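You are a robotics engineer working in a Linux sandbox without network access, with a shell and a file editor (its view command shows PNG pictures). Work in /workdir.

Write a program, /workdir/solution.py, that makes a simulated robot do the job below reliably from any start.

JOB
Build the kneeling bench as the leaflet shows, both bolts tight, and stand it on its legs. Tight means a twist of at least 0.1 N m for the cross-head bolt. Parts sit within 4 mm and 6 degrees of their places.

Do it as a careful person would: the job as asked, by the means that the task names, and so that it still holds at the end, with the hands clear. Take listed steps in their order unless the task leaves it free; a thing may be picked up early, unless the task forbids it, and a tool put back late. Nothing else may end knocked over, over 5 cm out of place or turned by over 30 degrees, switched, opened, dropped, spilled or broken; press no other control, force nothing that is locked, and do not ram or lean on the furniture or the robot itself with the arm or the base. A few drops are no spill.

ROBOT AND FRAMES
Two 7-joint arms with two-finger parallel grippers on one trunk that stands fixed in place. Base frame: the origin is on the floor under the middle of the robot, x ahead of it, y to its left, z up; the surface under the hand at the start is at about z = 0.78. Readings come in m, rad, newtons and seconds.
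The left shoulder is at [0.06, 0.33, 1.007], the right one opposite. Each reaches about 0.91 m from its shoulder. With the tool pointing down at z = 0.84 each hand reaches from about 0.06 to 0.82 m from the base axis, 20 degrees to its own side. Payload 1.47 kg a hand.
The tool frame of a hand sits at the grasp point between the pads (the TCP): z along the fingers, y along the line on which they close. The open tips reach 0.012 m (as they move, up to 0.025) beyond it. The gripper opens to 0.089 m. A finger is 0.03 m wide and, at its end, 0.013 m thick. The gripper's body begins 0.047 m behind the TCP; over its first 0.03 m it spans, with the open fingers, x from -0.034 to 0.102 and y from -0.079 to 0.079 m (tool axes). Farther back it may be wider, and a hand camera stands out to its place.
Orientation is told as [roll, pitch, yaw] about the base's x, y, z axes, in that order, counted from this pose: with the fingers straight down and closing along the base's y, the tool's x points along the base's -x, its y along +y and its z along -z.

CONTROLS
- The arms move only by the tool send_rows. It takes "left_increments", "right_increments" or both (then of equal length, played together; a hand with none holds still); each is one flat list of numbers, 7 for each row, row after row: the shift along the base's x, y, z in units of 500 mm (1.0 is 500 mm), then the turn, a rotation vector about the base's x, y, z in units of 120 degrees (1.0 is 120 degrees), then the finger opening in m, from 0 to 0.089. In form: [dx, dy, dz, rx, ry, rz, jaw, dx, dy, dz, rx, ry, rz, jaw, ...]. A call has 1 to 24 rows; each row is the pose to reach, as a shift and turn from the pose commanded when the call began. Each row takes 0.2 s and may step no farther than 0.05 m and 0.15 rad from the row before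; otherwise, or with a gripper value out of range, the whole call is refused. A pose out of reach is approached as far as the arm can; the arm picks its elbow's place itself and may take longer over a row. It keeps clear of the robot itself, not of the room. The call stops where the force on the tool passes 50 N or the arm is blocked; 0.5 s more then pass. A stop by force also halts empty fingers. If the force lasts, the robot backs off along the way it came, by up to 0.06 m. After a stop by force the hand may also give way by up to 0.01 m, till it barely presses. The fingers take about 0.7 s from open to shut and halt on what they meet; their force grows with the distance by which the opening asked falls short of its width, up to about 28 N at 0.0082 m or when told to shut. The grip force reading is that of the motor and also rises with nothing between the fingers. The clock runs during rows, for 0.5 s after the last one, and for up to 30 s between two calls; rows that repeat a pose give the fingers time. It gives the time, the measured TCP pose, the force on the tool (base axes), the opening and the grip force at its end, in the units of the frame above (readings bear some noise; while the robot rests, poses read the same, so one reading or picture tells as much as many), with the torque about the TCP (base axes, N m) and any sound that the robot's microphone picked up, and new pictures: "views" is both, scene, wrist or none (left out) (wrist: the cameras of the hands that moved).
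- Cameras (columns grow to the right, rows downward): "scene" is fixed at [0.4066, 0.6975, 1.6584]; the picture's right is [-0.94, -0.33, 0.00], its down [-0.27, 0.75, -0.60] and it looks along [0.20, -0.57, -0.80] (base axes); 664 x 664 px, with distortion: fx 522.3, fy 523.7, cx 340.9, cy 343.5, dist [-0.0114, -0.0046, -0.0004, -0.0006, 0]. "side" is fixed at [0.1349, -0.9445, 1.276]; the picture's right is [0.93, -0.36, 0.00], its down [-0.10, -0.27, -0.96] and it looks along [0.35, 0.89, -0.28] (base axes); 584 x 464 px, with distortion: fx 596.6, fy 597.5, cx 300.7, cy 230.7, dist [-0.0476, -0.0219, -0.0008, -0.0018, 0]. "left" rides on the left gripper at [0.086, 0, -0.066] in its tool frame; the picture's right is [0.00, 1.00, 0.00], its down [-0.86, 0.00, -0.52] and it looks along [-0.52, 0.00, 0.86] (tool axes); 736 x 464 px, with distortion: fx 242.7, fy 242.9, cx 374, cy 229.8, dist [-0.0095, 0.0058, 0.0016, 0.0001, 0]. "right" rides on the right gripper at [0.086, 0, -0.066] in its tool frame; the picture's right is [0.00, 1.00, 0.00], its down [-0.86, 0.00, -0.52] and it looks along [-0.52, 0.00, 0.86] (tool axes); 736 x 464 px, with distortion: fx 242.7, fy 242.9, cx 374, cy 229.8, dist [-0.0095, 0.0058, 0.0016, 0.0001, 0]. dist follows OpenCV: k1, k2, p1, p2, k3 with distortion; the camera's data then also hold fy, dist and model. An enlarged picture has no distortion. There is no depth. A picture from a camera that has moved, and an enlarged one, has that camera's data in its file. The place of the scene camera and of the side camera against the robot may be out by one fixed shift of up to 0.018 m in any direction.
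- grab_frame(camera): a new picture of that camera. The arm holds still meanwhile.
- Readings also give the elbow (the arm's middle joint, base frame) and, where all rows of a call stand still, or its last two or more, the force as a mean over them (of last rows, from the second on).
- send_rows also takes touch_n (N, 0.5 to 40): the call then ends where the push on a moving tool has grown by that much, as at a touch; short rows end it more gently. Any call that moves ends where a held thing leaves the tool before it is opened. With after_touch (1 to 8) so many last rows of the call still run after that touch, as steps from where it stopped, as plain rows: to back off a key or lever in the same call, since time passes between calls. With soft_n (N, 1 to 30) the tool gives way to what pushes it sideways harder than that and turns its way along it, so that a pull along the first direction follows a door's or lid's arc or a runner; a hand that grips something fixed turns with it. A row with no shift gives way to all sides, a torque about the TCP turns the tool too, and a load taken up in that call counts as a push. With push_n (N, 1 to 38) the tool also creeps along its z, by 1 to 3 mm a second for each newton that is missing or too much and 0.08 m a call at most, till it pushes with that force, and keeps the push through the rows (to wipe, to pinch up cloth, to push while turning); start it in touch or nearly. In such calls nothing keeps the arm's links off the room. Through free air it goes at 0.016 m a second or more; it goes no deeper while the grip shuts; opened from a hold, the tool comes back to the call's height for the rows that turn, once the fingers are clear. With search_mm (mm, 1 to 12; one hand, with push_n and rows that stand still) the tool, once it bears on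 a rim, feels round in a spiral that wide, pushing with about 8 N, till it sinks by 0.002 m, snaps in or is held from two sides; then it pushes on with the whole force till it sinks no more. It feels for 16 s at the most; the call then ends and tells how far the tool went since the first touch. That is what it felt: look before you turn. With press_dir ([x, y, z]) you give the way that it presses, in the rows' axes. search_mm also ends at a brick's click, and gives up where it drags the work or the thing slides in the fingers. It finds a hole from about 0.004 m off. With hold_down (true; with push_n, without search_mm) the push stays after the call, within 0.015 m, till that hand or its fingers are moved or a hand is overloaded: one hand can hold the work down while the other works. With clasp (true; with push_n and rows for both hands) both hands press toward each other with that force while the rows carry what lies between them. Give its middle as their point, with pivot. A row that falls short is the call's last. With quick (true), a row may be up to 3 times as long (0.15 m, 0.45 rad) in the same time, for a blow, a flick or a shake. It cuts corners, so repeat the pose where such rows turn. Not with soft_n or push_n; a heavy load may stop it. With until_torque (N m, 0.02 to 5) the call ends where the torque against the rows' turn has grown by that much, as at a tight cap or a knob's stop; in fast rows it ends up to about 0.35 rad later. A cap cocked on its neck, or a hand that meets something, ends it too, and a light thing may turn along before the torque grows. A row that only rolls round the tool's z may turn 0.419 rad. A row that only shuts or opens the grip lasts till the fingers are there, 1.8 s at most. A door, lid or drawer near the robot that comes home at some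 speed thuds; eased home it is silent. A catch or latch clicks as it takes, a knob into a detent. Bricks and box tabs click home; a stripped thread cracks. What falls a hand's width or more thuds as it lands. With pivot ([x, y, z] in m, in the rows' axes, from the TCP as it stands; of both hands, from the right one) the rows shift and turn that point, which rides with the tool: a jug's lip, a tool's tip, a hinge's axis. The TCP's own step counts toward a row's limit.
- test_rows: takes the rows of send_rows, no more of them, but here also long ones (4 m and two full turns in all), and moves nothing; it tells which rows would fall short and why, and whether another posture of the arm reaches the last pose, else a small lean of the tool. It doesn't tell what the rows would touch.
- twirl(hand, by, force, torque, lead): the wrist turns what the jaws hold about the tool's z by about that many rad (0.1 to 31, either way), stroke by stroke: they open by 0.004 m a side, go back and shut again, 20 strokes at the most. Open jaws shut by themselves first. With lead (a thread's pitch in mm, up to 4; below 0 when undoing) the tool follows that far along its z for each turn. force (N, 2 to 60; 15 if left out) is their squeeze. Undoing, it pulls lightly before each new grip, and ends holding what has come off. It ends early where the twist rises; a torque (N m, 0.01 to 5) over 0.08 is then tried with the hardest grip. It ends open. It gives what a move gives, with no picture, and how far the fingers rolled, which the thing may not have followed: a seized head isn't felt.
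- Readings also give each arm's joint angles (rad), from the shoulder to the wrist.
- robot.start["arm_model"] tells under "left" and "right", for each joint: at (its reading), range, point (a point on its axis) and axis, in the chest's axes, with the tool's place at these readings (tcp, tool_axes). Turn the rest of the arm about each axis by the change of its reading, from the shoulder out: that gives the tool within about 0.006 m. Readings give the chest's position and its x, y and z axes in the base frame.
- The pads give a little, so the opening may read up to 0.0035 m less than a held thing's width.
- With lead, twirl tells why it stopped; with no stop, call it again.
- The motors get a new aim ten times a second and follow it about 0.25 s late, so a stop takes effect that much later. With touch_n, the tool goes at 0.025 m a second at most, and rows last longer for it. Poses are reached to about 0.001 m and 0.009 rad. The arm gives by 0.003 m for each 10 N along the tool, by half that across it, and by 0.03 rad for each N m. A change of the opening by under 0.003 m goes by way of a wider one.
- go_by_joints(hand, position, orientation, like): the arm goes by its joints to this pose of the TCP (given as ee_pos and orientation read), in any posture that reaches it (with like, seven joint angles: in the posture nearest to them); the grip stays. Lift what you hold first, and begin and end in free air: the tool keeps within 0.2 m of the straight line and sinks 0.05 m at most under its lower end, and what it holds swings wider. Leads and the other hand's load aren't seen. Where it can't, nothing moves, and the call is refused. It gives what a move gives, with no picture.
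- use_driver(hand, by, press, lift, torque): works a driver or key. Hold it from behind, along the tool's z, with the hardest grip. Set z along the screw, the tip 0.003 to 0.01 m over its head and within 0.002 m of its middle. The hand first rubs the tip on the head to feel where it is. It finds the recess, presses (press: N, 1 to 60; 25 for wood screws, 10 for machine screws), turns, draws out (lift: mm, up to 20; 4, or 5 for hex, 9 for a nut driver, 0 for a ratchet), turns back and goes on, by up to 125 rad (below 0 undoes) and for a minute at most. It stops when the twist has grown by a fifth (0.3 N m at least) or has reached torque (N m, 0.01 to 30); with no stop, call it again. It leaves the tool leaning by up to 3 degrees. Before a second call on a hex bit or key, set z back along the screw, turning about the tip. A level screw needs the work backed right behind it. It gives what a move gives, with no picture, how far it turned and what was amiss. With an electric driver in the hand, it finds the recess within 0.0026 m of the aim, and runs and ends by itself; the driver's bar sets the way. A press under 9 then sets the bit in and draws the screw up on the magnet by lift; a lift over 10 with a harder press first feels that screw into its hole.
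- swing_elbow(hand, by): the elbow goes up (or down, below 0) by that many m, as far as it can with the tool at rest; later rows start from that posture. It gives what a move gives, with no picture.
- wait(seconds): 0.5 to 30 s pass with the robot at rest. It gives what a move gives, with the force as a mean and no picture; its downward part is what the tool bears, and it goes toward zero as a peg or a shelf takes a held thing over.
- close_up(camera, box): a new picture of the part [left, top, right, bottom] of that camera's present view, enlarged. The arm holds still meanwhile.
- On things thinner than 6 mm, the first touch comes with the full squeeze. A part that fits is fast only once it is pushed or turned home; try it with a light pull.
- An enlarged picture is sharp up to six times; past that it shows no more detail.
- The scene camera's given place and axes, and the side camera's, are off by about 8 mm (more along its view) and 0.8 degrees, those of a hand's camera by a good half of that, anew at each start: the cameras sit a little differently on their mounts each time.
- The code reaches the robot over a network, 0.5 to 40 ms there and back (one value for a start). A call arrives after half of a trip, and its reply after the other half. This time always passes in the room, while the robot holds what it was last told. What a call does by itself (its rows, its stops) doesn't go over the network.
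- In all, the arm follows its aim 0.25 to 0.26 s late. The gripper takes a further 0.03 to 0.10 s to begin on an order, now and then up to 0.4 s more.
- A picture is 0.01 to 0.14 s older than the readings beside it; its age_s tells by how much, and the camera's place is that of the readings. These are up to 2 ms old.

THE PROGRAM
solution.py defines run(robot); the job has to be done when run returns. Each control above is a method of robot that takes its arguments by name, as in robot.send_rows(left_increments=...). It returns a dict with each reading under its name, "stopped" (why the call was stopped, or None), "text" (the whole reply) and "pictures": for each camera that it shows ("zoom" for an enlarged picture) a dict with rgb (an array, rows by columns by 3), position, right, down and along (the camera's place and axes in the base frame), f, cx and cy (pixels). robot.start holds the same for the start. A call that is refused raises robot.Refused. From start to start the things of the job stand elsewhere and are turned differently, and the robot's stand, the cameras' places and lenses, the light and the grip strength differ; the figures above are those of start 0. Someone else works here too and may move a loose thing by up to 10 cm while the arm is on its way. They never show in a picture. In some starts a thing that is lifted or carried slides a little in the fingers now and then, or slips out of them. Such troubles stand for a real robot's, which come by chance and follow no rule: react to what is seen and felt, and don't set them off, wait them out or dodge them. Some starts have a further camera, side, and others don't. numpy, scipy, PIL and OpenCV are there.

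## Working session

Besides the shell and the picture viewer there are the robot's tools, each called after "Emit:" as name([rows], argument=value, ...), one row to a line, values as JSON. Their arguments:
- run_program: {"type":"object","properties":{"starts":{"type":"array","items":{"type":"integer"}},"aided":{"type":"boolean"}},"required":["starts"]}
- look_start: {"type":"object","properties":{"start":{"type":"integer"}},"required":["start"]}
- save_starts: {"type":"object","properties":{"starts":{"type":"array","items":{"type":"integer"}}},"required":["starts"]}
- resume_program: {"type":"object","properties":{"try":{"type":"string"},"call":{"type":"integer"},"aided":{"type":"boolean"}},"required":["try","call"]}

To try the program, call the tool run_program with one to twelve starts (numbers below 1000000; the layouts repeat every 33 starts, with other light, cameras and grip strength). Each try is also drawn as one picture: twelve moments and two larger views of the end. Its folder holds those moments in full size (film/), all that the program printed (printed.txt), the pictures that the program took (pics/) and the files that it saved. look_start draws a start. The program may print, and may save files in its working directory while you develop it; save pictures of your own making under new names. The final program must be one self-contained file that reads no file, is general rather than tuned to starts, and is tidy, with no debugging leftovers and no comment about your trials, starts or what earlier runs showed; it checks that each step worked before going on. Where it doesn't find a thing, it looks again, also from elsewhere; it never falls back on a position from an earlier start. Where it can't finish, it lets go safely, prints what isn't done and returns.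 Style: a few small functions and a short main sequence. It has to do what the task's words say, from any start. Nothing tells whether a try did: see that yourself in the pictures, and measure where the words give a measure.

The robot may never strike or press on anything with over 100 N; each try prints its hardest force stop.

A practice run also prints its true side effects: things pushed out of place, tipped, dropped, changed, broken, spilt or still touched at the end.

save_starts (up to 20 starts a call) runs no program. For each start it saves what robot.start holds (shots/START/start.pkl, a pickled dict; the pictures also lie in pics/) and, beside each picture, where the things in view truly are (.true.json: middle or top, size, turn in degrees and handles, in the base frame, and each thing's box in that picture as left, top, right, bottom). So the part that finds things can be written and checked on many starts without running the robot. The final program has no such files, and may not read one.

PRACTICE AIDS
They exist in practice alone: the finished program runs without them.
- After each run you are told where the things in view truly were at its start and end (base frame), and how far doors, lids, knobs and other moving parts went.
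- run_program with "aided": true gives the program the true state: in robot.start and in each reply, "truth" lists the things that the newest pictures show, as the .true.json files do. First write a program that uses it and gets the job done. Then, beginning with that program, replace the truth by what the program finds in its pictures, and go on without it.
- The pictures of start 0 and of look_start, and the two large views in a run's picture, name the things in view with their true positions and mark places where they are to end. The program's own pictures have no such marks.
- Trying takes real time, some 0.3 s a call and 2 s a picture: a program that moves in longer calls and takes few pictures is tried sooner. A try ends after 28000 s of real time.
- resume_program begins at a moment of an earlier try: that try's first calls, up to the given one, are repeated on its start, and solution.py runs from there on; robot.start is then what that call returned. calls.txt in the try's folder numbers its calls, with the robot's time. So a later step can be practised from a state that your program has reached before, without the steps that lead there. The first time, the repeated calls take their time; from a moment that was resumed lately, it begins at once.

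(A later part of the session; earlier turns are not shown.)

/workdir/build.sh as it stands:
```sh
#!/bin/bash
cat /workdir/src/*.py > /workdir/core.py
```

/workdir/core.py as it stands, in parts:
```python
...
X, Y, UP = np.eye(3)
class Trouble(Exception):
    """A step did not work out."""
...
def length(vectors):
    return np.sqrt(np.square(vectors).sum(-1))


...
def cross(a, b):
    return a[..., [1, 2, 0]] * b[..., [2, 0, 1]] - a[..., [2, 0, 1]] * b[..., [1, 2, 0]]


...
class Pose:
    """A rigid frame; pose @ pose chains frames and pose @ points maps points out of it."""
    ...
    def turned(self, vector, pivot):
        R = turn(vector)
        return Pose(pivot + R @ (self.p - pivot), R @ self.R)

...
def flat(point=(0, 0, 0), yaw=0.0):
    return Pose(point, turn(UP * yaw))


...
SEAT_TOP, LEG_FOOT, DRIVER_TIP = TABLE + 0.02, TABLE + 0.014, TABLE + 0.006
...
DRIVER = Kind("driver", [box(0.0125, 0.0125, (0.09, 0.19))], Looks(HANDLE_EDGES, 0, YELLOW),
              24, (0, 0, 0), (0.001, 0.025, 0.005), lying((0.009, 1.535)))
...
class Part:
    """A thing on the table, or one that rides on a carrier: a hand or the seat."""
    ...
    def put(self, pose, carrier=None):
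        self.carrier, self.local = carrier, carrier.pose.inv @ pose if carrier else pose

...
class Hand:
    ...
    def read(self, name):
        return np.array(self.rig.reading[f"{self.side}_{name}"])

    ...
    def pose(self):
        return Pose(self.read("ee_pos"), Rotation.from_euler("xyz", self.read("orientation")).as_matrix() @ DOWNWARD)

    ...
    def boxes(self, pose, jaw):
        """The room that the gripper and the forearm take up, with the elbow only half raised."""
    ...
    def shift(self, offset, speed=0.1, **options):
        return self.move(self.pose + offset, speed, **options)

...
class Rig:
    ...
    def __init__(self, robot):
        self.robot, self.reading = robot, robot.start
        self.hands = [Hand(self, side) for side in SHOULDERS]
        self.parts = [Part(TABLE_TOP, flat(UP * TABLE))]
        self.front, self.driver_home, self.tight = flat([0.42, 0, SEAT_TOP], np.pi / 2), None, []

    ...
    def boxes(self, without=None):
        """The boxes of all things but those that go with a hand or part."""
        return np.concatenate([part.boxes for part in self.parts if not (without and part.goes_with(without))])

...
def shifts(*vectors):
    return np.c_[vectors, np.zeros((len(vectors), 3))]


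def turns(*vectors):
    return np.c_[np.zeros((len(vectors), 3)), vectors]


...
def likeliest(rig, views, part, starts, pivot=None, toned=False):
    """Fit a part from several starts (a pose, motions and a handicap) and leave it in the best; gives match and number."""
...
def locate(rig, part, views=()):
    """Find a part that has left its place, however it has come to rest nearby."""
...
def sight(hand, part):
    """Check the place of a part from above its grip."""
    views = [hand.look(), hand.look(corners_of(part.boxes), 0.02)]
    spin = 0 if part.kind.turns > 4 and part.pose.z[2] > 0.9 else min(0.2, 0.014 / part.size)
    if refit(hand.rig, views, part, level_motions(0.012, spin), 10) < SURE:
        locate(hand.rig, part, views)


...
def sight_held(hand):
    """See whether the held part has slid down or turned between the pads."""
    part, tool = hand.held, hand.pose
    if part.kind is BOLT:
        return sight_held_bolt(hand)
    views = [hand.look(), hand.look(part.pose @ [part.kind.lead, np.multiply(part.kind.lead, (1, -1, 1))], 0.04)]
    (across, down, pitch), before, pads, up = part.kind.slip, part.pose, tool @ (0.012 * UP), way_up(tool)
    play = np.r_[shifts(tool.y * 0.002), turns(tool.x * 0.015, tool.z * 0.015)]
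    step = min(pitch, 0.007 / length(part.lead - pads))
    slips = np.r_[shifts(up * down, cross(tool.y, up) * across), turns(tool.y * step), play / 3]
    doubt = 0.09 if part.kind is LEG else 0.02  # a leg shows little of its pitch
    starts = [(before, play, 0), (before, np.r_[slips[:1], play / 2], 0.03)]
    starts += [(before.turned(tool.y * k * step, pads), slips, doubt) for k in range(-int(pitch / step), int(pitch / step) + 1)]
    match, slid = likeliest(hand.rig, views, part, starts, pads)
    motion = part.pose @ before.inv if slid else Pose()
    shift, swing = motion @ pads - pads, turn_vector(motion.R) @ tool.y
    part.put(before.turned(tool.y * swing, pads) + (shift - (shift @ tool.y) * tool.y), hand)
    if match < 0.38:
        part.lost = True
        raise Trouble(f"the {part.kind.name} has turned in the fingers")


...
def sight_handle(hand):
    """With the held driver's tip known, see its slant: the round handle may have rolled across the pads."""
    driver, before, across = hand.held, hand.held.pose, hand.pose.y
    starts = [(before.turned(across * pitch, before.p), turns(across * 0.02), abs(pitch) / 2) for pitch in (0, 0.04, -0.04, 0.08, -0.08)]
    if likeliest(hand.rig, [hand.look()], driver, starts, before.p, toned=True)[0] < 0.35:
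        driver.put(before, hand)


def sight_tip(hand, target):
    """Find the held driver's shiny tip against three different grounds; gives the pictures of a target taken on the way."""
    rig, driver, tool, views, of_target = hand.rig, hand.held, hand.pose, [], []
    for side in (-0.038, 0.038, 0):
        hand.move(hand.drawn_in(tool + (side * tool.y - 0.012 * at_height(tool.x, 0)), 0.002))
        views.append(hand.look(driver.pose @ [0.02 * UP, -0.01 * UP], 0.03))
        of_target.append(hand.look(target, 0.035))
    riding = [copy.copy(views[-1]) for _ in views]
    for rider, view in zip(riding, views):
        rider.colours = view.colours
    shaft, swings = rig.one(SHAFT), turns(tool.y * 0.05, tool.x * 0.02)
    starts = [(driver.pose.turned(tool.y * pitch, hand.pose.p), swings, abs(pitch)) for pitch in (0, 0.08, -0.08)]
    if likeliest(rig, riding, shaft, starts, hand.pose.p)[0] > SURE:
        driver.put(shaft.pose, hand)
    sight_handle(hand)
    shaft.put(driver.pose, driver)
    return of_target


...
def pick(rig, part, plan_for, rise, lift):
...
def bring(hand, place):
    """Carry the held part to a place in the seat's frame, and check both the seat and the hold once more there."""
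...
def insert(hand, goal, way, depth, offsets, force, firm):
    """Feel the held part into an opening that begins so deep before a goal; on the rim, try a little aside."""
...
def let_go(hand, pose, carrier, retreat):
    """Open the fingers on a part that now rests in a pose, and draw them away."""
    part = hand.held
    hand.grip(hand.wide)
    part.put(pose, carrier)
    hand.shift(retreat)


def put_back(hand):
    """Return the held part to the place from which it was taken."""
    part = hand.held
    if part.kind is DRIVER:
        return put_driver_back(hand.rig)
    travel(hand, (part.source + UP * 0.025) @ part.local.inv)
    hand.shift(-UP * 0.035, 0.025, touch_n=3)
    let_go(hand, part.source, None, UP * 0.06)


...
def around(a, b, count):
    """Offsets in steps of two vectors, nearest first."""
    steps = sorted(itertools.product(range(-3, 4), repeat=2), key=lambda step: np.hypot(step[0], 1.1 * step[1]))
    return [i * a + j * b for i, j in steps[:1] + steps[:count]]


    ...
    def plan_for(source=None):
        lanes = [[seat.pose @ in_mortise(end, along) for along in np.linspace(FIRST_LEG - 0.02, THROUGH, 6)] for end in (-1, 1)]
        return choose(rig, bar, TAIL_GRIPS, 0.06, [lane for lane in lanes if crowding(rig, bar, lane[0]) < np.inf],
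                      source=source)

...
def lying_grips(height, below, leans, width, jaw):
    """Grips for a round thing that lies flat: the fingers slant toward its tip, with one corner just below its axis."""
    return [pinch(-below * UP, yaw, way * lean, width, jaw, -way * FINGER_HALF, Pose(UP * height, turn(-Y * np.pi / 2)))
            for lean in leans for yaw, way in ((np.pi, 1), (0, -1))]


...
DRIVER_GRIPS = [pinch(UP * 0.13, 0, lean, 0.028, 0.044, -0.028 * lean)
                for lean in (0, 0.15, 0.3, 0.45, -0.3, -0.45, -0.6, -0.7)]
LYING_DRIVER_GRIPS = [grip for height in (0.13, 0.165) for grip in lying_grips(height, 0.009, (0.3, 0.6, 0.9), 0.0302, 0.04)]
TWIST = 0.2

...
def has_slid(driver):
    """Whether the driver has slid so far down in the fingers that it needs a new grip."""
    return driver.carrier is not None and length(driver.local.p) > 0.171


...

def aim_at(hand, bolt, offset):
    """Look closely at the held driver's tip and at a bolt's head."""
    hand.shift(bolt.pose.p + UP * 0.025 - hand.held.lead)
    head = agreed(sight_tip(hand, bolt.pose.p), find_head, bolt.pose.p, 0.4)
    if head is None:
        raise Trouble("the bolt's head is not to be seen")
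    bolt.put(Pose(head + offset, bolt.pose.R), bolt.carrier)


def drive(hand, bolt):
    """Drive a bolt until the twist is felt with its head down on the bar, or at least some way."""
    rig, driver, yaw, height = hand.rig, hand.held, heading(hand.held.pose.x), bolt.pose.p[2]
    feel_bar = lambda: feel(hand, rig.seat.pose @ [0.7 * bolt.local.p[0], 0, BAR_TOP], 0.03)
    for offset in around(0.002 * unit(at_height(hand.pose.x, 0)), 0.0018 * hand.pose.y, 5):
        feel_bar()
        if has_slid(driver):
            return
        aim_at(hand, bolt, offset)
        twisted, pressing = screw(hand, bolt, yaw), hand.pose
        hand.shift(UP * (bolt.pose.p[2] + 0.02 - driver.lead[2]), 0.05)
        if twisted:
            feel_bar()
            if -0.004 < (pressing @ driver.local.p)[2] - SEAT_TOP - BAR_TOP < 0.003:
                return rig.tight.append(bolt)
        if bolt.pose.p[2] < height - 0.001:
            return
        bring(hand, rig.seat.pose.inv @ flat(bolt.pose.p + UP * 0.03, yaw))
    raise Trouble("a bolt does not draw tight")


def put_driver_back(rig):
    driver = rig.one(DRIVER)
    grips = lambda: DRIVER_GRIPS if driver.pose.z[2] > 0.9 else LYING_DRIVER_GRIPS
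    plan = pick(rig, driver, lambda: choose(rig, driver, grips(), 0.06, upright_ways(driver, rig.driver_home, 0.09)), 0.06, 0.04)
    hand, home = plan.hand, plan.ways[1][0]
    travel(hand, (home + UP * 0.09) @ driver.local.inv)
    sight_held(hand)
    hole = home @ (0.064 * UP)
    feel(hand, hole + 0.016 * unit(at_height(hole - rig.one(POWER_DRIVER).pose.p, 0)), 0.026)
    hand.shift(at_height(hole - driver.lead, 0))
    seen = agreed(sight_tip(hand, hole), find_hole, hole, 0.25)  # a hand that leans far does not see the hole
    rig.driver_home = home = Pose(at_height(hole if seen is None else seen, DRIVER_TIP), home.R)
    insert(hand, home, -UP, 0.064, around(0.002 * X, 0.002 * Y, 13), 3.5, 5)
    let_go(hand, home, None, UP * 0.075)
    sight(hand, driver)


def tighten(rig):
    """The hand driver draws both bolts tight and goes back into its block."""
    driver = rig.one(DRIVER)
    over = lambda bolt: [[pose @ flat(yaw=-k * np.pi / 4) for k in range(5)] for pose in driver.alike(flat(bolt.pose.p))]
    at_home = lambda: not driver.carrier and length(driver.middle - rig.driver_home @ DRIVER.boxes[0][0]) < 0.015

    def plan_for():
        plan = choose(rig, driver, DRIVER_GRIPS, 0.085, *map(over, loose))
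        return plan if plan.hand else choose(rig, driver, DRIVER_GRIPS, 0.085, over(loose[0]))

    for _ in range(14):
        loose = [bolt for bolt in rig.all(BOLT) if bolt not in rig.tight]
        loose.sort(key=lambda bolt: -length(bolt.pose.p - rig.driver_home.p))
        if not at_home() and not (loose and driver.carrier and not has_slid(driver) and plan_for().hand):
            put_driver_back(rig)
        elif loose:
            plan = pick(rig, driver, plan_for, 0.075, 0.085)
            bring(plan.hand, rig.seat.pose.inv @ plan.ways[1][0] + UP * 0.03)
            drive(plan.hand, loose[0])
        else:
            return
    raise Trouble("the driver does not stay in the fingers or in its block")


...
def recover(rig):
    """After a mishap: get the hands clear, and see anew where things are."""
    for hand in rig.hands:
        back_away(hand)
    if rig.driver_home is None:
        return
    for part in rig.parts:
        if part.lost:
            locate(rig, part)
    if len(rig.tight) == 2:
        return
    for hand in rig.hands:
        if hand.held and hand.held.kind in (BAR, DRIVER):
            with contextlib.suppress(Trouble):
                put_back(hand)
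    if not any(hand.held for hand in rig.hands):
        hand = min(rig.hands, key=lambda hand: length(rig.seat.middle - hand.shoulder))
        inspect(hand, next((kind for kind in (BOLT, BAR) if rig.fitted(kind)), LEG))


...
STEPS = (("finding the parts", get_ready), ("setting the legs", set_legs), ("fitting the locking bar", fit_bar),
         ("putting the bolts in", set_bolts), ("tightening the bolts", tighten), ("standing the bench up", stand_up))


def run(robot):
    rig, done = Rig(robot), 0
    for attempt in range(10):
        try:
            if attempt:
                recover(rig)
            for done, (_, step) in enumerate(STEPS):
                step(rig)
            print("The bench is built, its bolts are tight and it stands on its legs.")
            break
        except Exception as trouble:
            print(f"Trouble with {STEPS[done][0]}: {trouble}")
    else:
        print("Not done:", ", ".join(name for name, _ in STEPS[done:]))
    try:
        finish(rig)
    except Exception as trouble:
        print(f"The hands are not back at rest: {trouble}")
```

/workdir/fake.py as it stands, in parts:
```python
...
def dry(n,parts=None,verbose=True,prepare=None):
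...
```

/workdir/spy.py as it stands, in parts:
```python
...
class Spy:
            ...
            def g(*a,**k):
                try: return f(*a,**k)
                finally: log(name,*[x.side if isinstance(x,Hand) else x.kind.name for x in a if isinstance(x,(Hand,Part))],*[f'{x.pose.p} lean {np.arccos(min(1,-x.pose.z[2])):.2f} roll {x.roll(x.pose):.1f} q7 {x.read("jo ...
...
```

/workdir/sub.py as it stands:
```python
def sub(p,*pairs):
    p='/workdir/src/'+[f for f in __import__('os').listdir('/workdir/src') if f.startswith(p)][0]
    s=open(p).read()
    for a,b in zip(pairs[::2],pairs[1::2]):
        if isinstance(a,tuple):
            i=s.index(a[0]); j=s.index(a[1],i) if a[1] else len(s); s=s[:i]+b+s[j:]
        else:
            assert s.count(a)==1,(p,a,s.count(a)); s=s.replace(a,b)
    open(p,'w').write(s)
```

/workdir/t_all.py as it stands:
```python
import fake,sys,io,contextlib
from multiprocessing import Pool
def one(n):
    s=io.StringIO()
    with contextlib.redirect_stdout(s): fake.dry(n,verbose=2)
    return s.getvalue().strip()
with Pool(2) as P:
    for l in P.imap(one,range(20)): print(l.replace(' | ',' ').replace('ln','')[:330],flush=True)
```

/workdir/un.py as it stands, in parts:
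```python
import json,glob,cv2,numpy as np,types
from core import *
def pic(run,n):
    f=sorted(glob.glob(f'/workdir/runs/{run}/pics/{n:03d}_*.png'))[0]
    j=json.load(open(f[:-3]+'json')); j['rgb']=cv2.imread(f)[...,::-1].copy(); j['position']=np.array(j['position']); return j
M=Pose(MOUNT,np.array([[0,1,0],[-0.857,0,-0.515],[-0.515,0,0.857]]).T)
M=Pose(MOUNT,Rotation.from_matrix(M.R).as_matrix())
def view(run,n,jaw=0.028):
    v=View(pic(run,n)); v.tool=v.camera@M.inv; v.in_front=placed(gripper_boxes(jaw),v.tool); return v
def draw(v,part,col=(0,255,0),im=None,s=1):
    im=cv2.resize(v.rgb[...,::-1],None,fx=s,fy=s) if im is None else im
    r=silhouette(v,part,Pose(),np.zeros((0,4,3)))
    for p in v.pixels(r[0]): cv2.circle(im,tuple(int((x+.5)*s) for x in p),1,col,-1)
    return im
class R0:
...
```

```bash
cd /workdir; python - <<'E'
from sub import sub
sub('g',"""LYING_DRIVER_GRIPS = [grip for height in (0.13, 0.165) for grip in lying_grips(height, 0.009, (0.3, 0.6, 0.9), 0.0302, 0.04)]
""","""LYING_DRIVER_GRIPS = [grip._replace(cost=30 * (1 - lean)) for lean in (1.0, 0.8, 0.6, 0.3) for height in (0.13, 0.165)
                      for grip in lying_grips(height, 0.009, [lean], 0.0302, 0.04)]
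""",
'''    """Whether the driver has slid so far down in the fingers that it needs a new grip."""
    return driver.carrier is not None and length(driver.local.p) > 0.171
''','''    """Whether the held driver has slid so far down the pads, or rolled so far across them, that it needs a new grip."""
    pads = driver.local.inv @ (0.009 * UP)
    return pads[2] > 0.162 or length(pads[:2]) > 0.011
''',
'''        if has_slid(driver):
            return
        aim_at(hand, bolt, offset)
''','''        aim_at(hand, bolt, offset)
        if has_slid(driver):
            return hand.shift(UP * 0.01)
''',
'''    insert(hand, home, -UP, 0.064, around(0.002 * X, 0.002 * Y, 13), 3.5, 5)
    let_go(hand, home, None, UP * 0.075)
    sight(hand, driver)
''','''    insert(hand, home + UP * 0.034, -UP, 0.03, around(0.002 * X, 0.002 * Y, 13), 3.5, 5)
    hand.shift(-UP * 0.034, 0.025, touch_n=4)
    let_go(hand, home, None, UP * 0.075)
    sight(hand, driver)


def at_home(rig):
    driver = rig.one(DRIVER)
    return not driver.carrier and not driver.lost and length(driver.middle - rig.driver_home @ DRIVER.boxes[0][0]) < 0.015
''',
'''    """The hand driver draws both bolts tight and goes back into its block."""''','''    """The hand driver draws both bolts tight; for a new grip it is first stood in its block."""''',
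'''    at_home = lambda: not driver.carrier and length(driver.middle - rig.driver_home @ DRIVER.boxes[0][0]) < 0.015
''','',
'''        if not at_home() and not (loose and driver.carrier and not has_slid(driver) and plan_for().hand):
            put_driver_back(rig)
        elif loose:
            plan = pick(rig, driver, plan_for, 0.075, 0.085)
            bring(plan.hand, rig.seat.pose.inv @ plan.ways[1][0] + UP * 0.03)
            drive(plan.hand, loose[0])
        else:
            return
    raise Trouble("the driver does not stay in the fingers or in its block")
''','''        if not loose:
            return
        if at_home(rig) or (driver.carrier and not has_slid(driver) and plan_for().hand):
            plan = pick(rig, driver, plan_for, 0.075, 0.085)
            bring(plan.hand, rig.seat.pose.inv @ plan.ways[1][0] + UP * 0.03)
            drive(plan.hand, loose[0])
        else:
            put_driver_back(rig)
    raise Trouble("the driver does not stay in the fingers")


def stow_driver(rig):
    """The driver goes back into its block; if that keeps failing, it is left lying so that the job can go on."""
    driver = rig.one(DRIVER)
    while not at_home(rig) and (rig.stowings < 3 or (driver.carrier and driver.source.z[2] > 0.9)):
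        rig.stowings += 1
        if driver.lost:
            locate(rig, driver)
        if not at_home(rig):
            put_driver_back(rig)
    if driver.carrier:
        put_back(driver.carrier)
''',
'''    if part.kind is DRIVER:
        return put_driver_back(hand.rig)
''','''    if part.kind is DRIVER and part.source.z[2] > 0.9:
        return put_driver_back(hand.rig)
''')
sub('f','''        driver.put(shaft.pose, hand)
    sight_handle(hand)
''','''        driver.put(shaft.pose, hand)
        sight_handle(hand)
''')
sub('c',"self.front, self.driver_home, self.tight = flat([0.42, 0, SEAT_TOP], np.pi / 2), None, []","self.front, self.driver_home, self.tight, self.stowings = flat([0.42, 0, SEAT_TOP], np.pi / 2), None, [], 0")
sub('h','''        if part.lost:
            locate(rig, part)
''','''        if part.lost and not (part.kind is DRIVER and len(rig.tight) == 2):
            locate(rig, part)
''',
'''         ("putting the bolts in", set_bolts), ("tightening the bolts", tighten), ("standing the bench up", stand_up))
''','''         ("putting the bolts in", set_bolts), ("tightening the bolts", tighten), ("putting the driver back", stow_driver),
         ("standing the bench up", stand_up))
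''',
'''            print("The bench is built, its bolts are tight and it stands on its legs.")
''','''            print("The bench is built, its bolts are tight and it stands on its legs.")
            if not at_home(rig):
                print("Not done: putting the driver back")
''')
E
sed -i 's/range(20))/[30,31,21,23,19,20,22,24,25,26,27,28,29,*range(19)])/' t_all.py; ./build.sh; OMP_NUM_THREADS=1 timeout 400 python t_all.py
```

```text
30 ok t=478 calls=253 cpu=14 leg:l 0.45 r0.3 s178 leg:l 0.15 r0.4 s84 loc:l 0.20 r-0.1 s57 loc:r 0.18 r2.7 s220 loc:r 0.05 r0.8 s176 loc:r 0.00 r0.7 s149 bol:l 0.00 r0.0 s134 bol:l 0.15 r0.0 s80 dri:l 0.00 r0.0 s105 sea:r 0.00 r0.7 s125 sea:r 0.27 r0.9 s125
31 ok t=454 calls=247 cpu=14 leg:l 0.45 r0.3 s189 leg:l 0.00 r0.3 s57 loc:l 0.00 r-0.2 s165 loc:r 0.18 r1.7 s221 loc:r 0.05 r1.0 s188 loc:r 0.00 r0.9 s166 bol:l 0.15 r0.5 s78 bol:l 0.00 r-1.0 s182 dri:l 0.00 r0.2 s196 sea:l 0.00 r-0.9 s216 sea:l 0.10 r-1.0 s160
21 ok t=463 calls=251 cpu=8 leg:l 0.45 r0.2 s236 leg:l 0.00 r0.3 s105 loc:l 0.20 r-0.2 s169 loc:r 0.18 r1.5 s185 loc:r 0.05 r0.7 s206 loc:r 0.00 r0.7 s179 bol:l 0.15 r-0.2 s79 bol:l 0.15 r0.5 s45 dri:l 0.00 r-0.3 s238 sea:r 0.00 r0.7 s154 sea:r 0.10 r0.7 s108
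23 ok t=463 calls=250 cpu=7 leg:l 0.45 r0.4 s254 leg:l 0.00 r0.4 s120 loc:l 0.00 r-0.2 s145 loc:r 0.18 r1.1 s104 loc:r 0.05 r0.7 s180 loc:r 0.00 r0.6 s150 bol:l 0.00 r-0.1 s123 bol:l 0.00 r0.1 s254 dri:l 0.00 r0.1 s218 sea:r 0.00 r0.6 s124 sea:r 0.27 r0.8 s132
19 ok t=450 calls=243 cpu=8 leg:r 0.45 r-0.9 s141 leg:r 0.00 r-0.6 s96 loc:r 0.00 r-1.1 s73 loc:r 0.18 r1.4 s159 loc:r 0.05 r0.9 s146 loc:r 0.00 r0.8 s170 bol:r 0.00 r0.4 s55 bol:r 0.00 r0.6 s85 dri:r 0.70 r-2.2 s46 sea:r 0.00 r0.7 s192 sea:r 0.10 r0.8 s247
20 ok t=484 calls=261 cpu=10 leg:r 0.30 r-0.3 s118 leg:r 0.00 r-0.2 s217 loc:r 0.00 r-0.6 s37 loc:r 0.18 r1.2 s39 loc:r 0.05 r1.3 s46 loc:l 0.00 r-0.5 s146 bol:r 0.00 r-0.4 s196 bol:l 0.00 r-0.2 s182 dri:r 0.15 r-0.5 s76 sea:l 0.00 r-0.4 s132 sea:l 0.10 r-0.5 s94
22 ok t=468 calls=253 cpu=9 leg:l 0.45 r0.3 s181 leg:l 0.00 r0.3 s49 loc:l 0.20 r0.1 s108 loc:r 0.18 r1.7 s237 loc:r 0.05 r1.0 s197 loc:l 0.00 r-0.9 s212 bol:l 0.00 r-1.4 s108 bol:r 0.30 r1.1 s100 dri:l 0.00 r-0.2 s189 sea:l 0.00 r-0.9 s203 sea:l 0.10 r-1.0 s147
24 ok t=461 calls=251 cpu=10 leg:l 0.45 r0.2 s224 leg:l 0.00 r0.3 s92 loc:l 0.00 r0.5 s120 loc:r 0.18 r1.5 s217 loc:r 0.05 r0.8 s226 loc:r 0.00 r0.8 s200 bol:l 0.00 r0.4 s212 bol:l 0.15 r0.1 s37 dri:l 0.00 r-0.1 s250 sea:r 0.00 r0.7 s176 sea:r 0.10 r0.8 s128
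25 ok t=475 calls=257 cpu=11 leg:l 0.45 r0.4 s176 leg:l 0.30 r-2.7 s114 loc:l 0.00 r0.0 s174 loc:r 0.18 r2.0 s218 loc:r 0.05 r0.9 s224 loc:r 0.00 r0.8 s199 bol:r 0.00 r-0.5 s93 bol:l 0.00 r0.2 s191 dri:l 0.00 r0.3 s210 sea:r 0.00 r0.8 s177 sea:r 0.10 r0.8 s127
26 ok t=463 calls=250 cpu=7 leg:l 0.45 r0.3 s183 leg:l 0.15 r0.4 s90 loc:l 0.20 r0.0 s247 loc:r 0.18 r1.4 s176 loc:r 0.05 r0.8 s199 loc:r 0.00 r0.8 s173 bol:l 0.00 r0.1 s92 bol:l 0.45 r0.1 s51 dri:l 0.00 r-0.2 s136 sea:r 0.00 r0.7 s150 sea:r 0.10 r0.8 s102
27 ok t=462 calls=254 cpu=7 leg:l 0.45 r0.6 s201 leg:l 0.00 r0.6 s173 loc:l 0.20 r0.3 s227 loc:r 0.18 r1.1 s240 loc:r 0.05 r0.8 s166 loc:r 0.00 r0.7 s193 bol:r 0.00 r-0.5 s155 bol:r 0.00 r-0.6 s239 dri:l 0.00 r-0.2 s234 sea:r 0.00 r0.7 s217 sea:r 0.10 r0.7 s241
28 ok t=477 calls=257 cpu=9 leg:l 0.45 r0.4 s233 leg:l 0.00 r0.4 s142 loc:l 0.20 r0.0 s188 loc:r 0.18 r1.3 s234 loc:r 0.05 r0.8 s245 loc:r 0.00 r0.8 s238 bol:l 0.00 r-1.4 s191 bol:l 0.15 r-1.0 s176 dri:l 0.00 r0.3 s250 sea:r 0.00 r0.7 s216 sea:r 0.10 r0.8 s165
29 ok t=455 calls=245 cpu=9 leg:l 0.45 r0.2 s177 leg:l 0.15 r0.3 s86 loc:l 0.00 r-0.1 s167 loc:r 0.18 r1.6 s179 loc:r 0.05 r0.9 s174 loc:r 0.00 r0.8 s149 bol:l 0.00 r0.4 s87 bol:l 0.00 r-1.3 s113 dri:l 0.00 r0.2 s198 sea:r 0.00 r0.8 s126 sea:l 0.27 r-1.0 s161
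0 ok t=463 calls=249 cpu=9 leg:l 0.45 r0.7 s163 leg:l 0.15 r-2.4 s58 loc:l 0.00 r-0.2 s153 loc:r 0.18 r1.4 s162 loc:r 0.05 r0.8 s190 loc:r 0.00 r0.8 s164 bol:l 0.00 r-0.0 s151 bol:l 0.00 r0.0 s71 dri:l 0.00 r0.1 s191 sea:r 0.00 r0.7 s141 sea:r 0.10 r0.8 s93
1 ok t=491 calls=262 cpu=9 leg:r 0.30 r-0.4 s94 leg:r 0.00 r-0.4 s198 loc:l 0.00 r0.4 s135 loc:r 0.18 r1.3 s37 loc:r 0.05 r1.3 s62 loc:l 0.00 r-0.4 s170 bol:r 0.00 r1.4 s220 bol:r 0.00 r0.9 s224 dri:l 0.00 r0.7 s236 sea:l 0.00 r-0.4 s156 sea:l 0.10 r-0.5 s119
2 ok t=475 calls=256 cpu=8 leg:r 0.45 r-0.8 s156 leg:l 0.00 r0.7 s153 loc:l 0.00 r0.1 s237 loc:r 0.18 r1.1 s250 loc:r 0.05 r0.7 s180 loc:r 0.00 r0.7 s208 bol:l 0.00 r0.2 s195 bol:r 0.00 r-0.5 s62 dri:l 0.00 r-0.3 s218 sea:r 0.00 r0.6 s232 sea:l 0.10 r-0.7 s245
3 ok t=476 calls=256 cpu=11 leg:l 0.45 r0.3 s245 leg:l 0.00 r0.3 s131 loc:l 0.00 r0.1 s245 loc:r 0.18 r1.5 s219 loc:r 0.05 r0.9 s226 loc:l 0.00 r-0.8 s235 bol:l 0.00 r-0.1 s55 bol:l 0.15 r0.2 s54 dri:l 0.00 r-0.4 s229 sea:r 0.00 r0.8 s238 sea:r 0.10 r0.9 s185
4 ok t=451 calls=245 cpu=11 leg:l 0.45 r0.2 s136 leg:l 0.15 r0.3 s46 loc:l 0.00 r0.0 s57 loc:r 0.18 r1.4 s144 loc:r 0.05 r0.9 s160 loc:r 0.00 r0.8 s135 bol:r 0.15 r-0.5 s52 bol:l 0.00 r-1.5 s56 dri:l 0.00 r-0.0 s95 sea:l 0.00 r-1.1 s195 sea:l 0.10 r-1.2 s135
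5 ok t=468 calls=256 cpu=11 leg:l 0.45 r0.5 s233 leg:l 0.00 r0.5 s97 loc:l 0.00 r0.6 s171 loc:r 0.18 r1.4 s250 loc:r 0.05 r0.8 s229 loc:r 0.00 r0.7 s253 bol:l 0.15 r-1.0 s86 bol:l 0.45 r-1.9 s233 dri:l 0.00 r0.2 s197 sea:r 0.00 r0.7 s230 sea:r 0.10 r0.8 s180
6 ok t=473 calls=257 cpu=11 leg:l 0.45 r0.4 s239 leg:l 0.00 r0.5 s134 loc:l 0.20 r0.0 s202 loc:r 0.18 r1.2 s217 loc:r 0.05 r0.7 s232 loc:r 0.00 r0.6 s248 bol:l 0.00 r0.1 s127 bol:r 0.00 r0.7 s163 dri:l 0.00 r-0.0 s223 sea:r 0.00 r0.6 s222 sea:r 0.10 r0.7 s176
7 ok t=471 calls=254 cpu=8 leg:l 0.45 r-0.2 s191 leg:l 0.00 r-0.0 s79 loc:l 0.20 r-0.1 s164 loc:r 0.18 r2.0 s250 loc:r 0.05 r0.8 s194 loc:r 0.00 r0.8 s168 bol:l 0.00 r0.3 s106 bol:l 0.30 r0.1 s36 dri:l 0.00 r0.2 s105 sea:r 0.00 r0.7 s145 sea:r 0.10 r0.8 s97
8 ok t=459 calls=249 cpu=8 leg:l 0.45 r0.6 s249 leg:l 0.00 r0.6 s113 loc:l 0.00 r0.1 s232 loc:r 0.18 r1.2 s241 loc:r 0.05 r0.9 s187 loc:l 0.00 r-0.7 s200 bol:l 0.00 r0.2 s241 bol:l 0.00 r0.3 s112 dri:l 0.00 r-0.1 s200 sea:r 0.00 r0.7 s234 sea:l 0.10 r-0.8 s246
9 ok t=462 calls=250 cpu=9 leg:l 0.45 r0.3 s213 leg:l 0.00 r0.3 s81 loc:l 0.00 r-1.2 s111 loc:r 0.18 r1.3 s155 loc:r 0.05 r0.8 s195 loc:r 0.00 r0.7 s168 bol:r 0.00 r-0.5 s83 bol:l 0.30 r2.4 s165 dri:l 0.00 r0.3 s225 sea:r 0.00 r0.7 s143 sea:r 0.10 r0.7 s97
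10 ok t=460 calls=249 cpu=10 leg:l 0.45 r0.3 s181 leg:l 0.15 r0.4 s87 loc:l 0.00 r-0.0 s132 loc:r 0.18 r1.4 s168 loc:r 0.05 r0.8 s188 loc:r 0.00 r0.8 s163 bol:l 0.15 r-0.8 s74 bol:l 0.30 r0.3 s58 dri:l 0.00 r0.4 s147 sea:r 0.00 r0.8 s140 sea:r 0.10 r0.8 s91
11 ok t=455 calls=247 cpu=11 leg:l 0.45 r0.7 s236 leg:l 0.00 r-2.5 s101 loc:l 0.00 r-0.2 s200 loc:r 0.18 r1.2 s114 loc:r 0.05 r0.6 s193 loc:r 0.00 r0.5 s162 bol:l 0.00 r0.2 s152 bol:l 0.00 r0.5 s237 dri:l 0.00 r-0.2 s240 sea:r 0.00 r0.5 s134 sea:r 0.10 r0.6 s94
12 ok t=475 calls=256 cpu=13 leg:l 0.45 r0.0 s243 leg:l 0.00 r0.1 s121 loc:l 0.00 r0.1 s247 loc:r 0.18 r1.8 s189 loc:r 0.05 r0.7 s211 loc:r 0.00 r0.6 s239 bol:r 0.15 r-0.5 s77 bol:r 0.00 r1.1 s128 dri:l 0.00 r0.3 s233 sea:r 0.00 r0.6 s244 sea:r 0.10 r0.7 s197
13 ok t=468 calls=251 cpu=12 leg:l 0.30 r-0.2 s142 leg:l 0.00 r-0.2 s68 loc:l 0.00 r0.4 s135 loc:r 0.18 r2.0 s220 loc:r 0.05 r0.8 s168 loc:r 0.00 r0.7 s141 bol:l 0.00 r0.1 s90 bol:l 0.00 r-0.2 s131 dri:l 0.00 r0.4 s248 sea:r 0.00 r0.7 s117 sea:r 0.27 r0.9 s116
14 ok t=481 calls=260 cpu=12 leg:r 0.45 r-0.7 s141 leg:r 0.00 r-0.5 s74 loc:l 0.20 r0.2 s223 loc:r 0.18 r1.4 s174 loc:r 0.05 r1.0 s163 loc:l 0.00 r-0.7 s236 bol:l 0.00 r0.6 s218 bol:l 0.45 r-1.6 s245 dri:l 0.00 r-0.3 s185 sea:l 0.00 r-0.7 s225 sea:l 0.10 r-0.8 s175
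15 ok t=486 calls=262 cpu=14 leg:l 0.30 r0.1 s84 leg:l 0.00 r0.2 s184 loc:l 0.20 r0.1 s247 loc:r 0.18 r1.4 s194 loc:r 0.05 r0.9 s186 loc:l 0.00 r-0.6 s186 bol:l 0.00 r-0.0 s156 bol:r 0.15 r-0.6 s60 dri:l 0.00 r0.3 s222 sea:r 0.00 r0.8 s232 sea:r 0.10 r0.7 s228
16 ok t=467 calls=249 cpu=13 leg:l 0.45 r0.7 s158 leg:l 0.15 r-2.4 s55 loc:l 0.00 r-0.1 s122 loc:r 0.18 r2.0 s211 loc:r 0.05 r0.8 s160 loc:r 0.00 r0.7 s133 bol:l 0.00 r0.7 s58 bol:l 0.30 r0.1 s44 dri:l 0.00 r-0.4 s195 sea:r 0.00 r0.7 s109 sea:r 0.27 r0.8 s109
17 ok t=482 calls=258 cpu=13 leg:r 0.45 r-0.8 s237 leg:r 0.00 r2.5 s185 loc:l 0.20 r0.6 s245 loc:r 0.18 r1.3 s55 loc:r 0.05 r1.3 s73 loc:l 0.00 r-0.4 s159 bol:r 0.00 r-0.4 s97 bol:r 0.00 r-0.8 s186 dri:r 0.00 r-0.8 s83 sea:l 0.00 r-0.4 s144 sea:l 0.10 r-0.5 s107
18 ok t=479 calls=257 cpu=12 leg:r 0.45 r-0.8 s102 leg:l 0.00 r0.5 s65 loc:l 0.20 r0.2 s214 loc:r 0.18 r1.7 s135 loc:r 0.05 r1.2 s192 loc:l 0.00 r-0.6 s214 bol:r 0.00 r1.1 s169 bol:r 0.15 r0.9 s55 dri:l 0.00 r0.4 s218 sea:l 0.00 r-0.6 s202 sea:r 0.10 r0.8 s195
```

```bash
cd /workdir; python - <<'E'
from sub import sub
sub('g','''            return hand.shift(UP * 0.01)
''','''            return
''')
sub('f','''    match, slid = likeliest(hand.rig, views, part, starts, pads)
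''','''    if part.kind is DRIVER:
        rolls = np.r_[slips[:1], shifts(cross(tool.y, up) * 0.004)]
        starts += [(before + aside * cross(tool.y, up), rolls, 0.08) for aside in (-0.015, -0.008, 0.008, 0.015)]
    match, slid = likeliest(hand.rig, views, part, starts, pads)
''')
E
./build.sh; cat recs.py | head -30; cat > t_x.py <<'E'
from un import *
import core
np.set_printoptions(precision=4,suppress=True)
old=core.likeliest
def lk(*a,**k):
    r=old(*a,**k); print('   q',np.round(r,2),end=' '); return r
core.likeliest=lk
for n in (448,454,691,696,773):
    V=[view('054_start21',n),view('054_start21',n+1)]; tool=V[0].tool
    print(n)
    for sgn in (0,-1):
        d=Part(DRIVER,Pose()); g=DRIVER_GRIPS[0]
        rig=R0([d]); it=iter(V); hand=types.SimpleNamespace(held=d,pose=tool,rig=rig,look=lambda *a:next(it),carrier=None)
        d.put((tool@g.pose.inv).turned(tool.y*0.06*sgn,tool.p))
        d.put=lambda pose,c=None,d=d:Part.put(d,pose)
        try: sight_held(hand)
        except Trouble as e: print(e,end=' ')
        print('tip',(tool.inv@d.pose.p).round(4),'axis at pads',(tool.inv@(d.pose@(UP*.145))).round(4))
E
OMP_NUM_THREADS=1 python t_x.py
```

```text
"""offline access to recorded views"""
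import glob,pickle,cv2,numpy as np,core
from core import *
import spy
def unpack(d):
    v=View.__new__(View); v.__dict__.update(d); v.rgb=cv2.imdecode(d['rgb'],1); v.mounted=Pose(*d['mounted']); v.camera=Pose(*d['camera']); return v
class Still:
    def __init__(s): s.start=pickle.load(open('/workdir/shots/0/start.pkl','rb'))
_still=Still()
def load(f,after=False):
    r=pickle.load(open(f,'rb')); rig=Rig(_still); st=r['after' if after else 'state']; rig.reading=st['reading']; spy.set_state(rig,st)
    r['views']=[unpack(v) for v in r['views']]; r['rig']=rig; r['hand']=r['side'] and rig.hands[r['side']=='right']; r['part']=r['part'] and rig.parts[r['part']]; r['file']=f
    return r
def files(pat,runs='02[78]'): return sorted(glob.glob(f'/workdir/runs/{runs}'+('' if 'start' in runs else '*')+f'/rec/*{pat}*'))
_load=load
def load(f,after=False):
    r=_load(f,after); h=r['hand']
    for v in r['views']:
        v.rig=r['rig']
        if not hasattr(v,'in_front'):
            if h is not None and r['kind']!='cal': v.in_front=h.boxes(h.pose,h.opening)
            else:
                P=v.mounted@r['rig'].hands[0].mount.inv; v.in_front=placed(gripper_boxes(OPEN),P)
    return r
def draw(view,parts,motion=Pose(),col=(0,255,255),im=None,up=1):
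    if im is None: im=cv2.resize(view.rgb[...,::-1],None,fx=up,fy=up,interpolation=cv2.INTER_CUBIC)
    for part in parts:
        o=[p.boxes for p in view.rig.parts[1:] if p not in parts]+[np.zeros((0,4,3))]
        P,_=silhouette(view,part,motion,np.concatenate(o))
        for q in view.pixels(P): cv2.circle(im,tuple(np.round((q+.5)*up-.5).astype(int)),1,col,-1)
448
   q [0.69 2.  ] tip [-0.0034  0.      0.1573] axis at pads [-0.0014 -0.      0.0123]
   q [0.71 4.  ] tip [-0.0074 -0.      0.1562] axis at pads [ 0.001  -0.      0.0114]
454
   q [0.69 2.  ] tip [-0.0034  0.      0.1575] axis at pads [-0.0015 -0.      0.0125]
   q [0.7 4. ] tip [-0.0066  0.      0.1563] axis at pads [0.0009 0.     0.0115]
691
   q [0.58 8.  ] tip [-0.0184  0.      0.1628] axis at pads [-0.0184  0.      0.0178]
   q [0.58 7.  ] tip [-0.0228 -0.      0.1609] axis at pads [-0.0141  0.      0.0162]
696
   q [0.52 8.  ] tip [-0.0225  0.      0.1644] axis at pads [-0.0225  0.      0.0194]
   q [0.52 8.  ] tip [-0.0268  0.      0.1621] axis at pads [-0.0181  0.      0.0173]
773
   q [0.53 8.  ] tip [-0.0223  0.      0.1642] axis at pads [-0.0223  0.      0.0192]
   q [0.53 8.  ] tip [-0.027   0.      0.1623] axis at pads [-0.0183  0.      0.0176]
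```

```bash
cd /workdir; ./build.sh; python -m pyflakes core.py 2>&1 | head; awk 'length>132{print FILENAME": "FNR": "length}' core.py; python - <<'E'
import ast,re
s=open('core.py').read(); t=ast.parse(s)
names=[n.name for n in ast.walk(t) if isinstance(n,(ast.FunctionDef,ast.ClassDef))]+[x.id for n in t.body if isinstance(n,ast.Assign) for tg in n.targets for x in ast.walk(tg) if isinstance(x,ast.Name)]+[a.asname or a.name for n in t.body if isinstance(n,(ast.Import,ast.ImportFrom)) for a in n.names]
print([n for n in names if len(re.findall(r'\b'+n+r'\b',s))<2 and not n.startswith('__')])
E
head -30 core.py; grep -n "#" core.py | grep -v -- "-----" ; cat > t_y.py <<'E'
import fake
for n in (30,19): fake.dry(n,verbose=0)
E
OMP_NUM_THREADS=1 python t_y.py; OMP_NUM_THREADS=1 timeout 200 python t_fall.py 2>&1 | tail -12 | cut -c1-220; cp core.py solution.py; cp -r src old/src_0545; cp core.py old/solution_059.py
```

```text
python3.13: No module named pyflakes
core.py: 1182: 137
['run']
"""Builds the kneeling bench (legs, locking bar, two bolts) and stands it on its legs."""
import contextlib
import copy
import functools
import itertools
from collections import namedtuple

import cv2
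import numpy as np
from scipy import ndimage
from scipy.optimize import least_squares
from scipy.spatial import ConvexHull
from scipy.spatial.transform import Rotation

TABLE = 0.78
X, Y, UP = np.eye(3)


class Trouble(Exception):
    """A step did not work out."""


# ---------------------------------------------------------------- geometry (m, rad)

def first(items):
    return items[0]


def turn(vector):
    return Rotation.from_rotvec(vector).as_matrix()
173:# The seat's frame lies on its upturned face, x to the robot's left and y toward the robot.
182:# boxes: for keeping clear; turns: like poses about z; lead: the point that enters an opening first;
183:# slip: how far it may move in the fingers (across, down, in pitch); rests: the ways it may lie about;
184:# nests: the poses that it can keep in the bench, in the seat's frame.
186:# tone: weights for the logarithms of red, green and blue that give a high sum on the thing and a low one on the table.
200:# Places of the bar's middle along the seat: its nose meets the first leg, the first push ends, it meets the second.
282:# Tool axes: z along the fingers, y along their closing, x toward the hand's camera.
1126:    doubt = 0.09 if part.kind is LEG else 0.02  # a leg shows little of its pitch
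1695:    seen = agreed(sight_tip(hand, hole), find_hole, hole, 0.25)  # a hand that leans far does not see the hole
Traceback (most recent call last):
  File "/workdir/t_fall.py", line 17, in <module>
    what=sys.argv[1]
         ~~~~~~~~^^^
IndexError: list index out of range
```

```bash
cd /workdir; python - <<'E'
from sub import sub
sub('f','''    starts = [(before.turned(across * pitch, before.p), turns(across * 0.02), abs(pitch) / 2) for pitch in (0, 0.04, -0.04, 0.08, -0.08)]
''','''    starts = [(before.turned(across * pitch, before.p), turns(across * 0.02), abs(pitch) / 2)
              for pitch in (0, 0.04, -0.04, 0.08, -0.08)]
''')
E
./build.sh; cat t_fall.py; cp core.py solution.py; cp src/* old/src_0545/; cp core.py old/solution_059.py
```

```text
import fake,core,sys,numpy as np
from core import *
ALL=core.STEPS
def built(rig,bolts=False):
    s=rig.seat
    for l,slot in zip(rig.all(LEG),SLOTS): l.put(s.pose@Pose(slot),s)
    rig.one(BAR).put(s.pose@bar_rests(-1,0),s)
    if bolts:
        for b,i in zip(rig.all(BOLT),INSERTS): b.put(s.pose@Pose(i+UP*BOLT_TIGHT),s)
def scatter(rig,part,rnd,a,b,spread=.05):
    boxes=rig.boxes(part)
    for _ in range(3000):
        p=a+(b-a)*rnd.uniform()+rnd.normal(size=3)*spread; top=rnd.choice([TABLE,SEAT_TOP,TABLE+.03]); rest=part.kind.rests[0 if what=='bar' else -1 if part.kind is not LEG else rnd.integers(1,3)]
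        pose=flat(at_height(p,top),rnd.uniform(0,7))@rest; pose=pose+at_height(p-pose@part.kind.boxes[0][0],0)
        g=gaps(placed(part.kind.boxes,pose),boxes); c=at_height(pose@part.kind.boxes[0][0],top-.004)
        if g.min()>-.002 and gaps(placed(box(.001,.001,.001),Pose(c)),boxes).min()<0 and (rig.seat.pose.inv@c)[1]<.08: part.put(pose); return (rig.seat.pose.inv@part.middle).round(2),round(heading(pose.z),1)
what=sys.argv[1]
for n in map(int,sys.argv[2:]):
    rnd=np.random.default_rng(n); info=[]
    def prepare(rig):
        s=rig.seat
        if what=='bolt':
            built(rig); b=rig.all(BOLT)[0]; info.append(scatter(rig,b,rnd,b.pose.p,s.pose.p)); fake.STEPS=(None,ALL[3])
        if what=='driver':
            built(rig,True); rig.tight=rig.all(BOLT); b=rig.one(DRIVER); info.append(scatter(rig,b,rnd,b.pose.p,s.pose.p)); fake.STEPS=(None,ALL[4])
        if what=='leg':
            b=rig.all(LEG)[0]; info.append(scatter(rig,b,rnd,b.pose.p,s.pose.p)); fake.STEPS=(None,ALL[1])
        if what=='edge': core.locate=lambda rig,b:b.put(flat(at_height(b.pose.p,b.pose.p[2]-.012),heading(b.pose.x)))
        if what in('bar','edge'):
            built(rig); b=rig.one(BAR); info.append(scatter(rig,b,rnd,s.pose@[.3,-.1,0],s.pose@[-.3,-.1,0],.08)); fake.STEPS=(None,ALL[2])
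        if what=='bench':
            built(rig,True); s.put(flat(at_height(s.pose@[0,-.04,0],TABLE),heading(s.pose.x))@rolled(.21)); fake.STEPS=(None,ALL[5])
        print(*info,end=' ')
        if what=='driver':
            G=LYING_DRIVER_GRIPS
            print('pick',''.join(str(int(choose(rig,b,[g],.06).hand is not None)) for g in G),'put',''.join(str(int(choose(rig,b,[g],.06,upright_ways(b,rig.driver_home,.09),source=rig.driver_home).hand is not None)) for g in G),'top',''.join(str(int(choose(rig,b,[g],.06).hand is not None)) for g in lying_grips(.15,.011,(.01,-.3,-.6),.028,.04)),end=' ')
    fake.dry(n%33,verbose=2,prepare=prepare)
```

```bash
cd /workdir; sed -i 's/ALL\[5\]/ALL[6]/; s/fake.STEPS=(None,ALL\[4\])/fake.STEPS=(None,ALL[5])/' t_fall.py; sed -i "/print('pick'/d; /G=LYING_DRIVER_GRIPS/d; /if what=='driver':$/{N;/built/!d}" t_fall.py; tail -8 t_fall.py; grep -n "STEPS" fake.py; (OMP_NUM_THREADS=1 timeout 100 python t_fall.py driver 0 1 2 3 4 5 6 7 8 9 & OMP_NUM_THREADS=1 timeout 100 python t_fall.py driver 10 11 12 13 14 15 16 17 18 19 > /tmp/b.txt; wait; cat /tmp/b.txt) 2>&1 | cut -c1-200
```

```text
            b=rig.all(LEG)[0]; info.append(scatter(rig,b,rnd,b.pose.p,s.pose.p)); fake.STEPS=(None,ALL[1])
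        if what=='edge': core.locate=lambda rig,b:b.put(flat(at_height(b.pose.p,b.pose.p[2]-.012),heading(b.pose.x)))
        if what in('bar','edge'):
            built(rig); b=rig.one(BAR); info.append(scatter(rig,b,rnd,s.pose@[.3,-.1,0],s.pose@[-.3,-.1,0],.08)); fake.STEPS=(None,ALL[2])
        if what=='bench':
            built(rig,True); s.put(flat(at_height(s.pose@[0,-.04,0],TABLE),heading(s.pose.x))@rolled(.21)); fake.STEPS=(None,ALL[6])
        print(*info,end=' ')
    fake.dry(n%33,verbose=2,prepare=prepare)
77:        for name,step in STEPS[1:]: step(rig)
(array([ 0.33, -0.02, -0.01]), np.float64(-0.5)) 0 ok t=64 calls=35 cpu=1 dri:l ln0.76 r-0.4 s110
(array([ 0.07, -0.04,  0.01]), np.float64(-1.5)) 1 FAIL Trouble('no hand can get at the driver')['stow_driver', 'put_driver_back', 'pick', 'approach'] t=2 calls=2 cpu=1 
(array([ 0.27, -0.08, -0.01]), np.float64(0.5)) 2 ok t=62 calls=35 cpu=1 dri:l ln0.26 r-2.6 s181
(array([ 0.39,  0.01, -0.01]), np.float64(3.0)) 3 FAIL Trouble('no hand can get at the driver')['stow_driver', 'put_driver_back', 'pick', 'approach'] t=1 calls=2 cpu=1 
(array([0.21, 0.04, 0.01]), np.float64(0.3)) 4 ok t=65 calls=36 cpu=4 dri:l ln0.80 r0.0 s84
(array([ 0.08, -0.05,  0.01]), np.float64(2.0)) 5 FAIL Trouble('no hand can get at the driver')['stow_driver', 'put_driver_back', 'pick', 'approach'] t=1 calls=2 cpu=1 
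(array([ 0.27, -0.03, -0.01]), np.float64(-2.8)) 6 ok t=63 calls=35 cpu=1 dri:r ln0.76 r2.2 s101
(array([0.02, 0.06, 0.01]), np.float64(1.1)) 7 ok t=62 calls=35 cpu=1 dri:l ln0.26 r-1.6 s183
(array([ 0.27, -0.06, -0.01]), np.float64(1.9)) 8 ok t=62 calls=36 cpu=1 dri:l ln0.26 r-1.2 s99
(array([0.1 , 0.06, 0.01]), np.float64(0.9)) 9 FAIL Trouble('no hand can get at the driver')['stow_driver', 'put_driver_back', 'pick', 'approach'] t=1 calls=2 cpu=1 
(array([ 0.25, -0.11, -0.01]), np.float64(1.8)) 10 ok t=67 calls=36 cpu=1 dri:l ln0.26 r-1.4 s216
(array([ 0.29, -0.04, -0.01]), np.float64(-3.0)) 11 FAIL Trouble('no hand can get at the driver')['stow_driver', 'put_driver_back', 'pick', 'approach'] t=2 calls=2 cpu=1 
(array([ 0.3 , -0.02, -0.01]), np.float64(0.9)) 12 FAIL Trouble('no hand can get at the driver')['stow_driver', 'put_driver_back', 'pick', 'approach'] t=2 calls=2 cpu=1 
(array([ 0.15, -0.14, -0.01]), np.float64(2.4)) 13 FAIL Trouble('no hand can get at the driver')['stow_driver', 'put_driver_back', 'pick', 'approach'] t=2 calls=2 cpu=1 
(array([ 0.29, -0.01, -0.01]), np.float64(1.7)) 14 ok t=63 calls=35 cpu=1 dri:l ln0.26 r-1.3 s108
(array([ 0.04, -0.08,  0.01]), np.float64(1.0)) 15 ok t=62 calls=35 cpu=0 dri:l ln0.99 r-1.8 s227
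(array([ 0.08, -0.06,  0.01]), np.float64(1.3)) 16 FAIL Trouble('no hand can get at the driver')['stow_driver', 'put_driver_back', 'pick', 'approach'] t=1 calls=2 cpu=1 
(array([ 0.05, -0.07,  0.01]), np.float64(-2.3)) 17 ok t=64 calls=35 cpu=2 dri:l ln0.76 r2.1 s96
(array([ 0.1 , -0.05,  0.01]), np.float64(-1.1)) 18 FAIL Trouble('no hand can get at the driver')['stow_driver', 'put_driver_back', 'pick', 'approach'] t=1 calls=2 cpu=1 
(array([ 0.27,  0.05, -0.01]), np.float64(-2.7)) 19 ok t=65 calls=35 cpu=1 dri:r ln0.26 r0.1 s155
```

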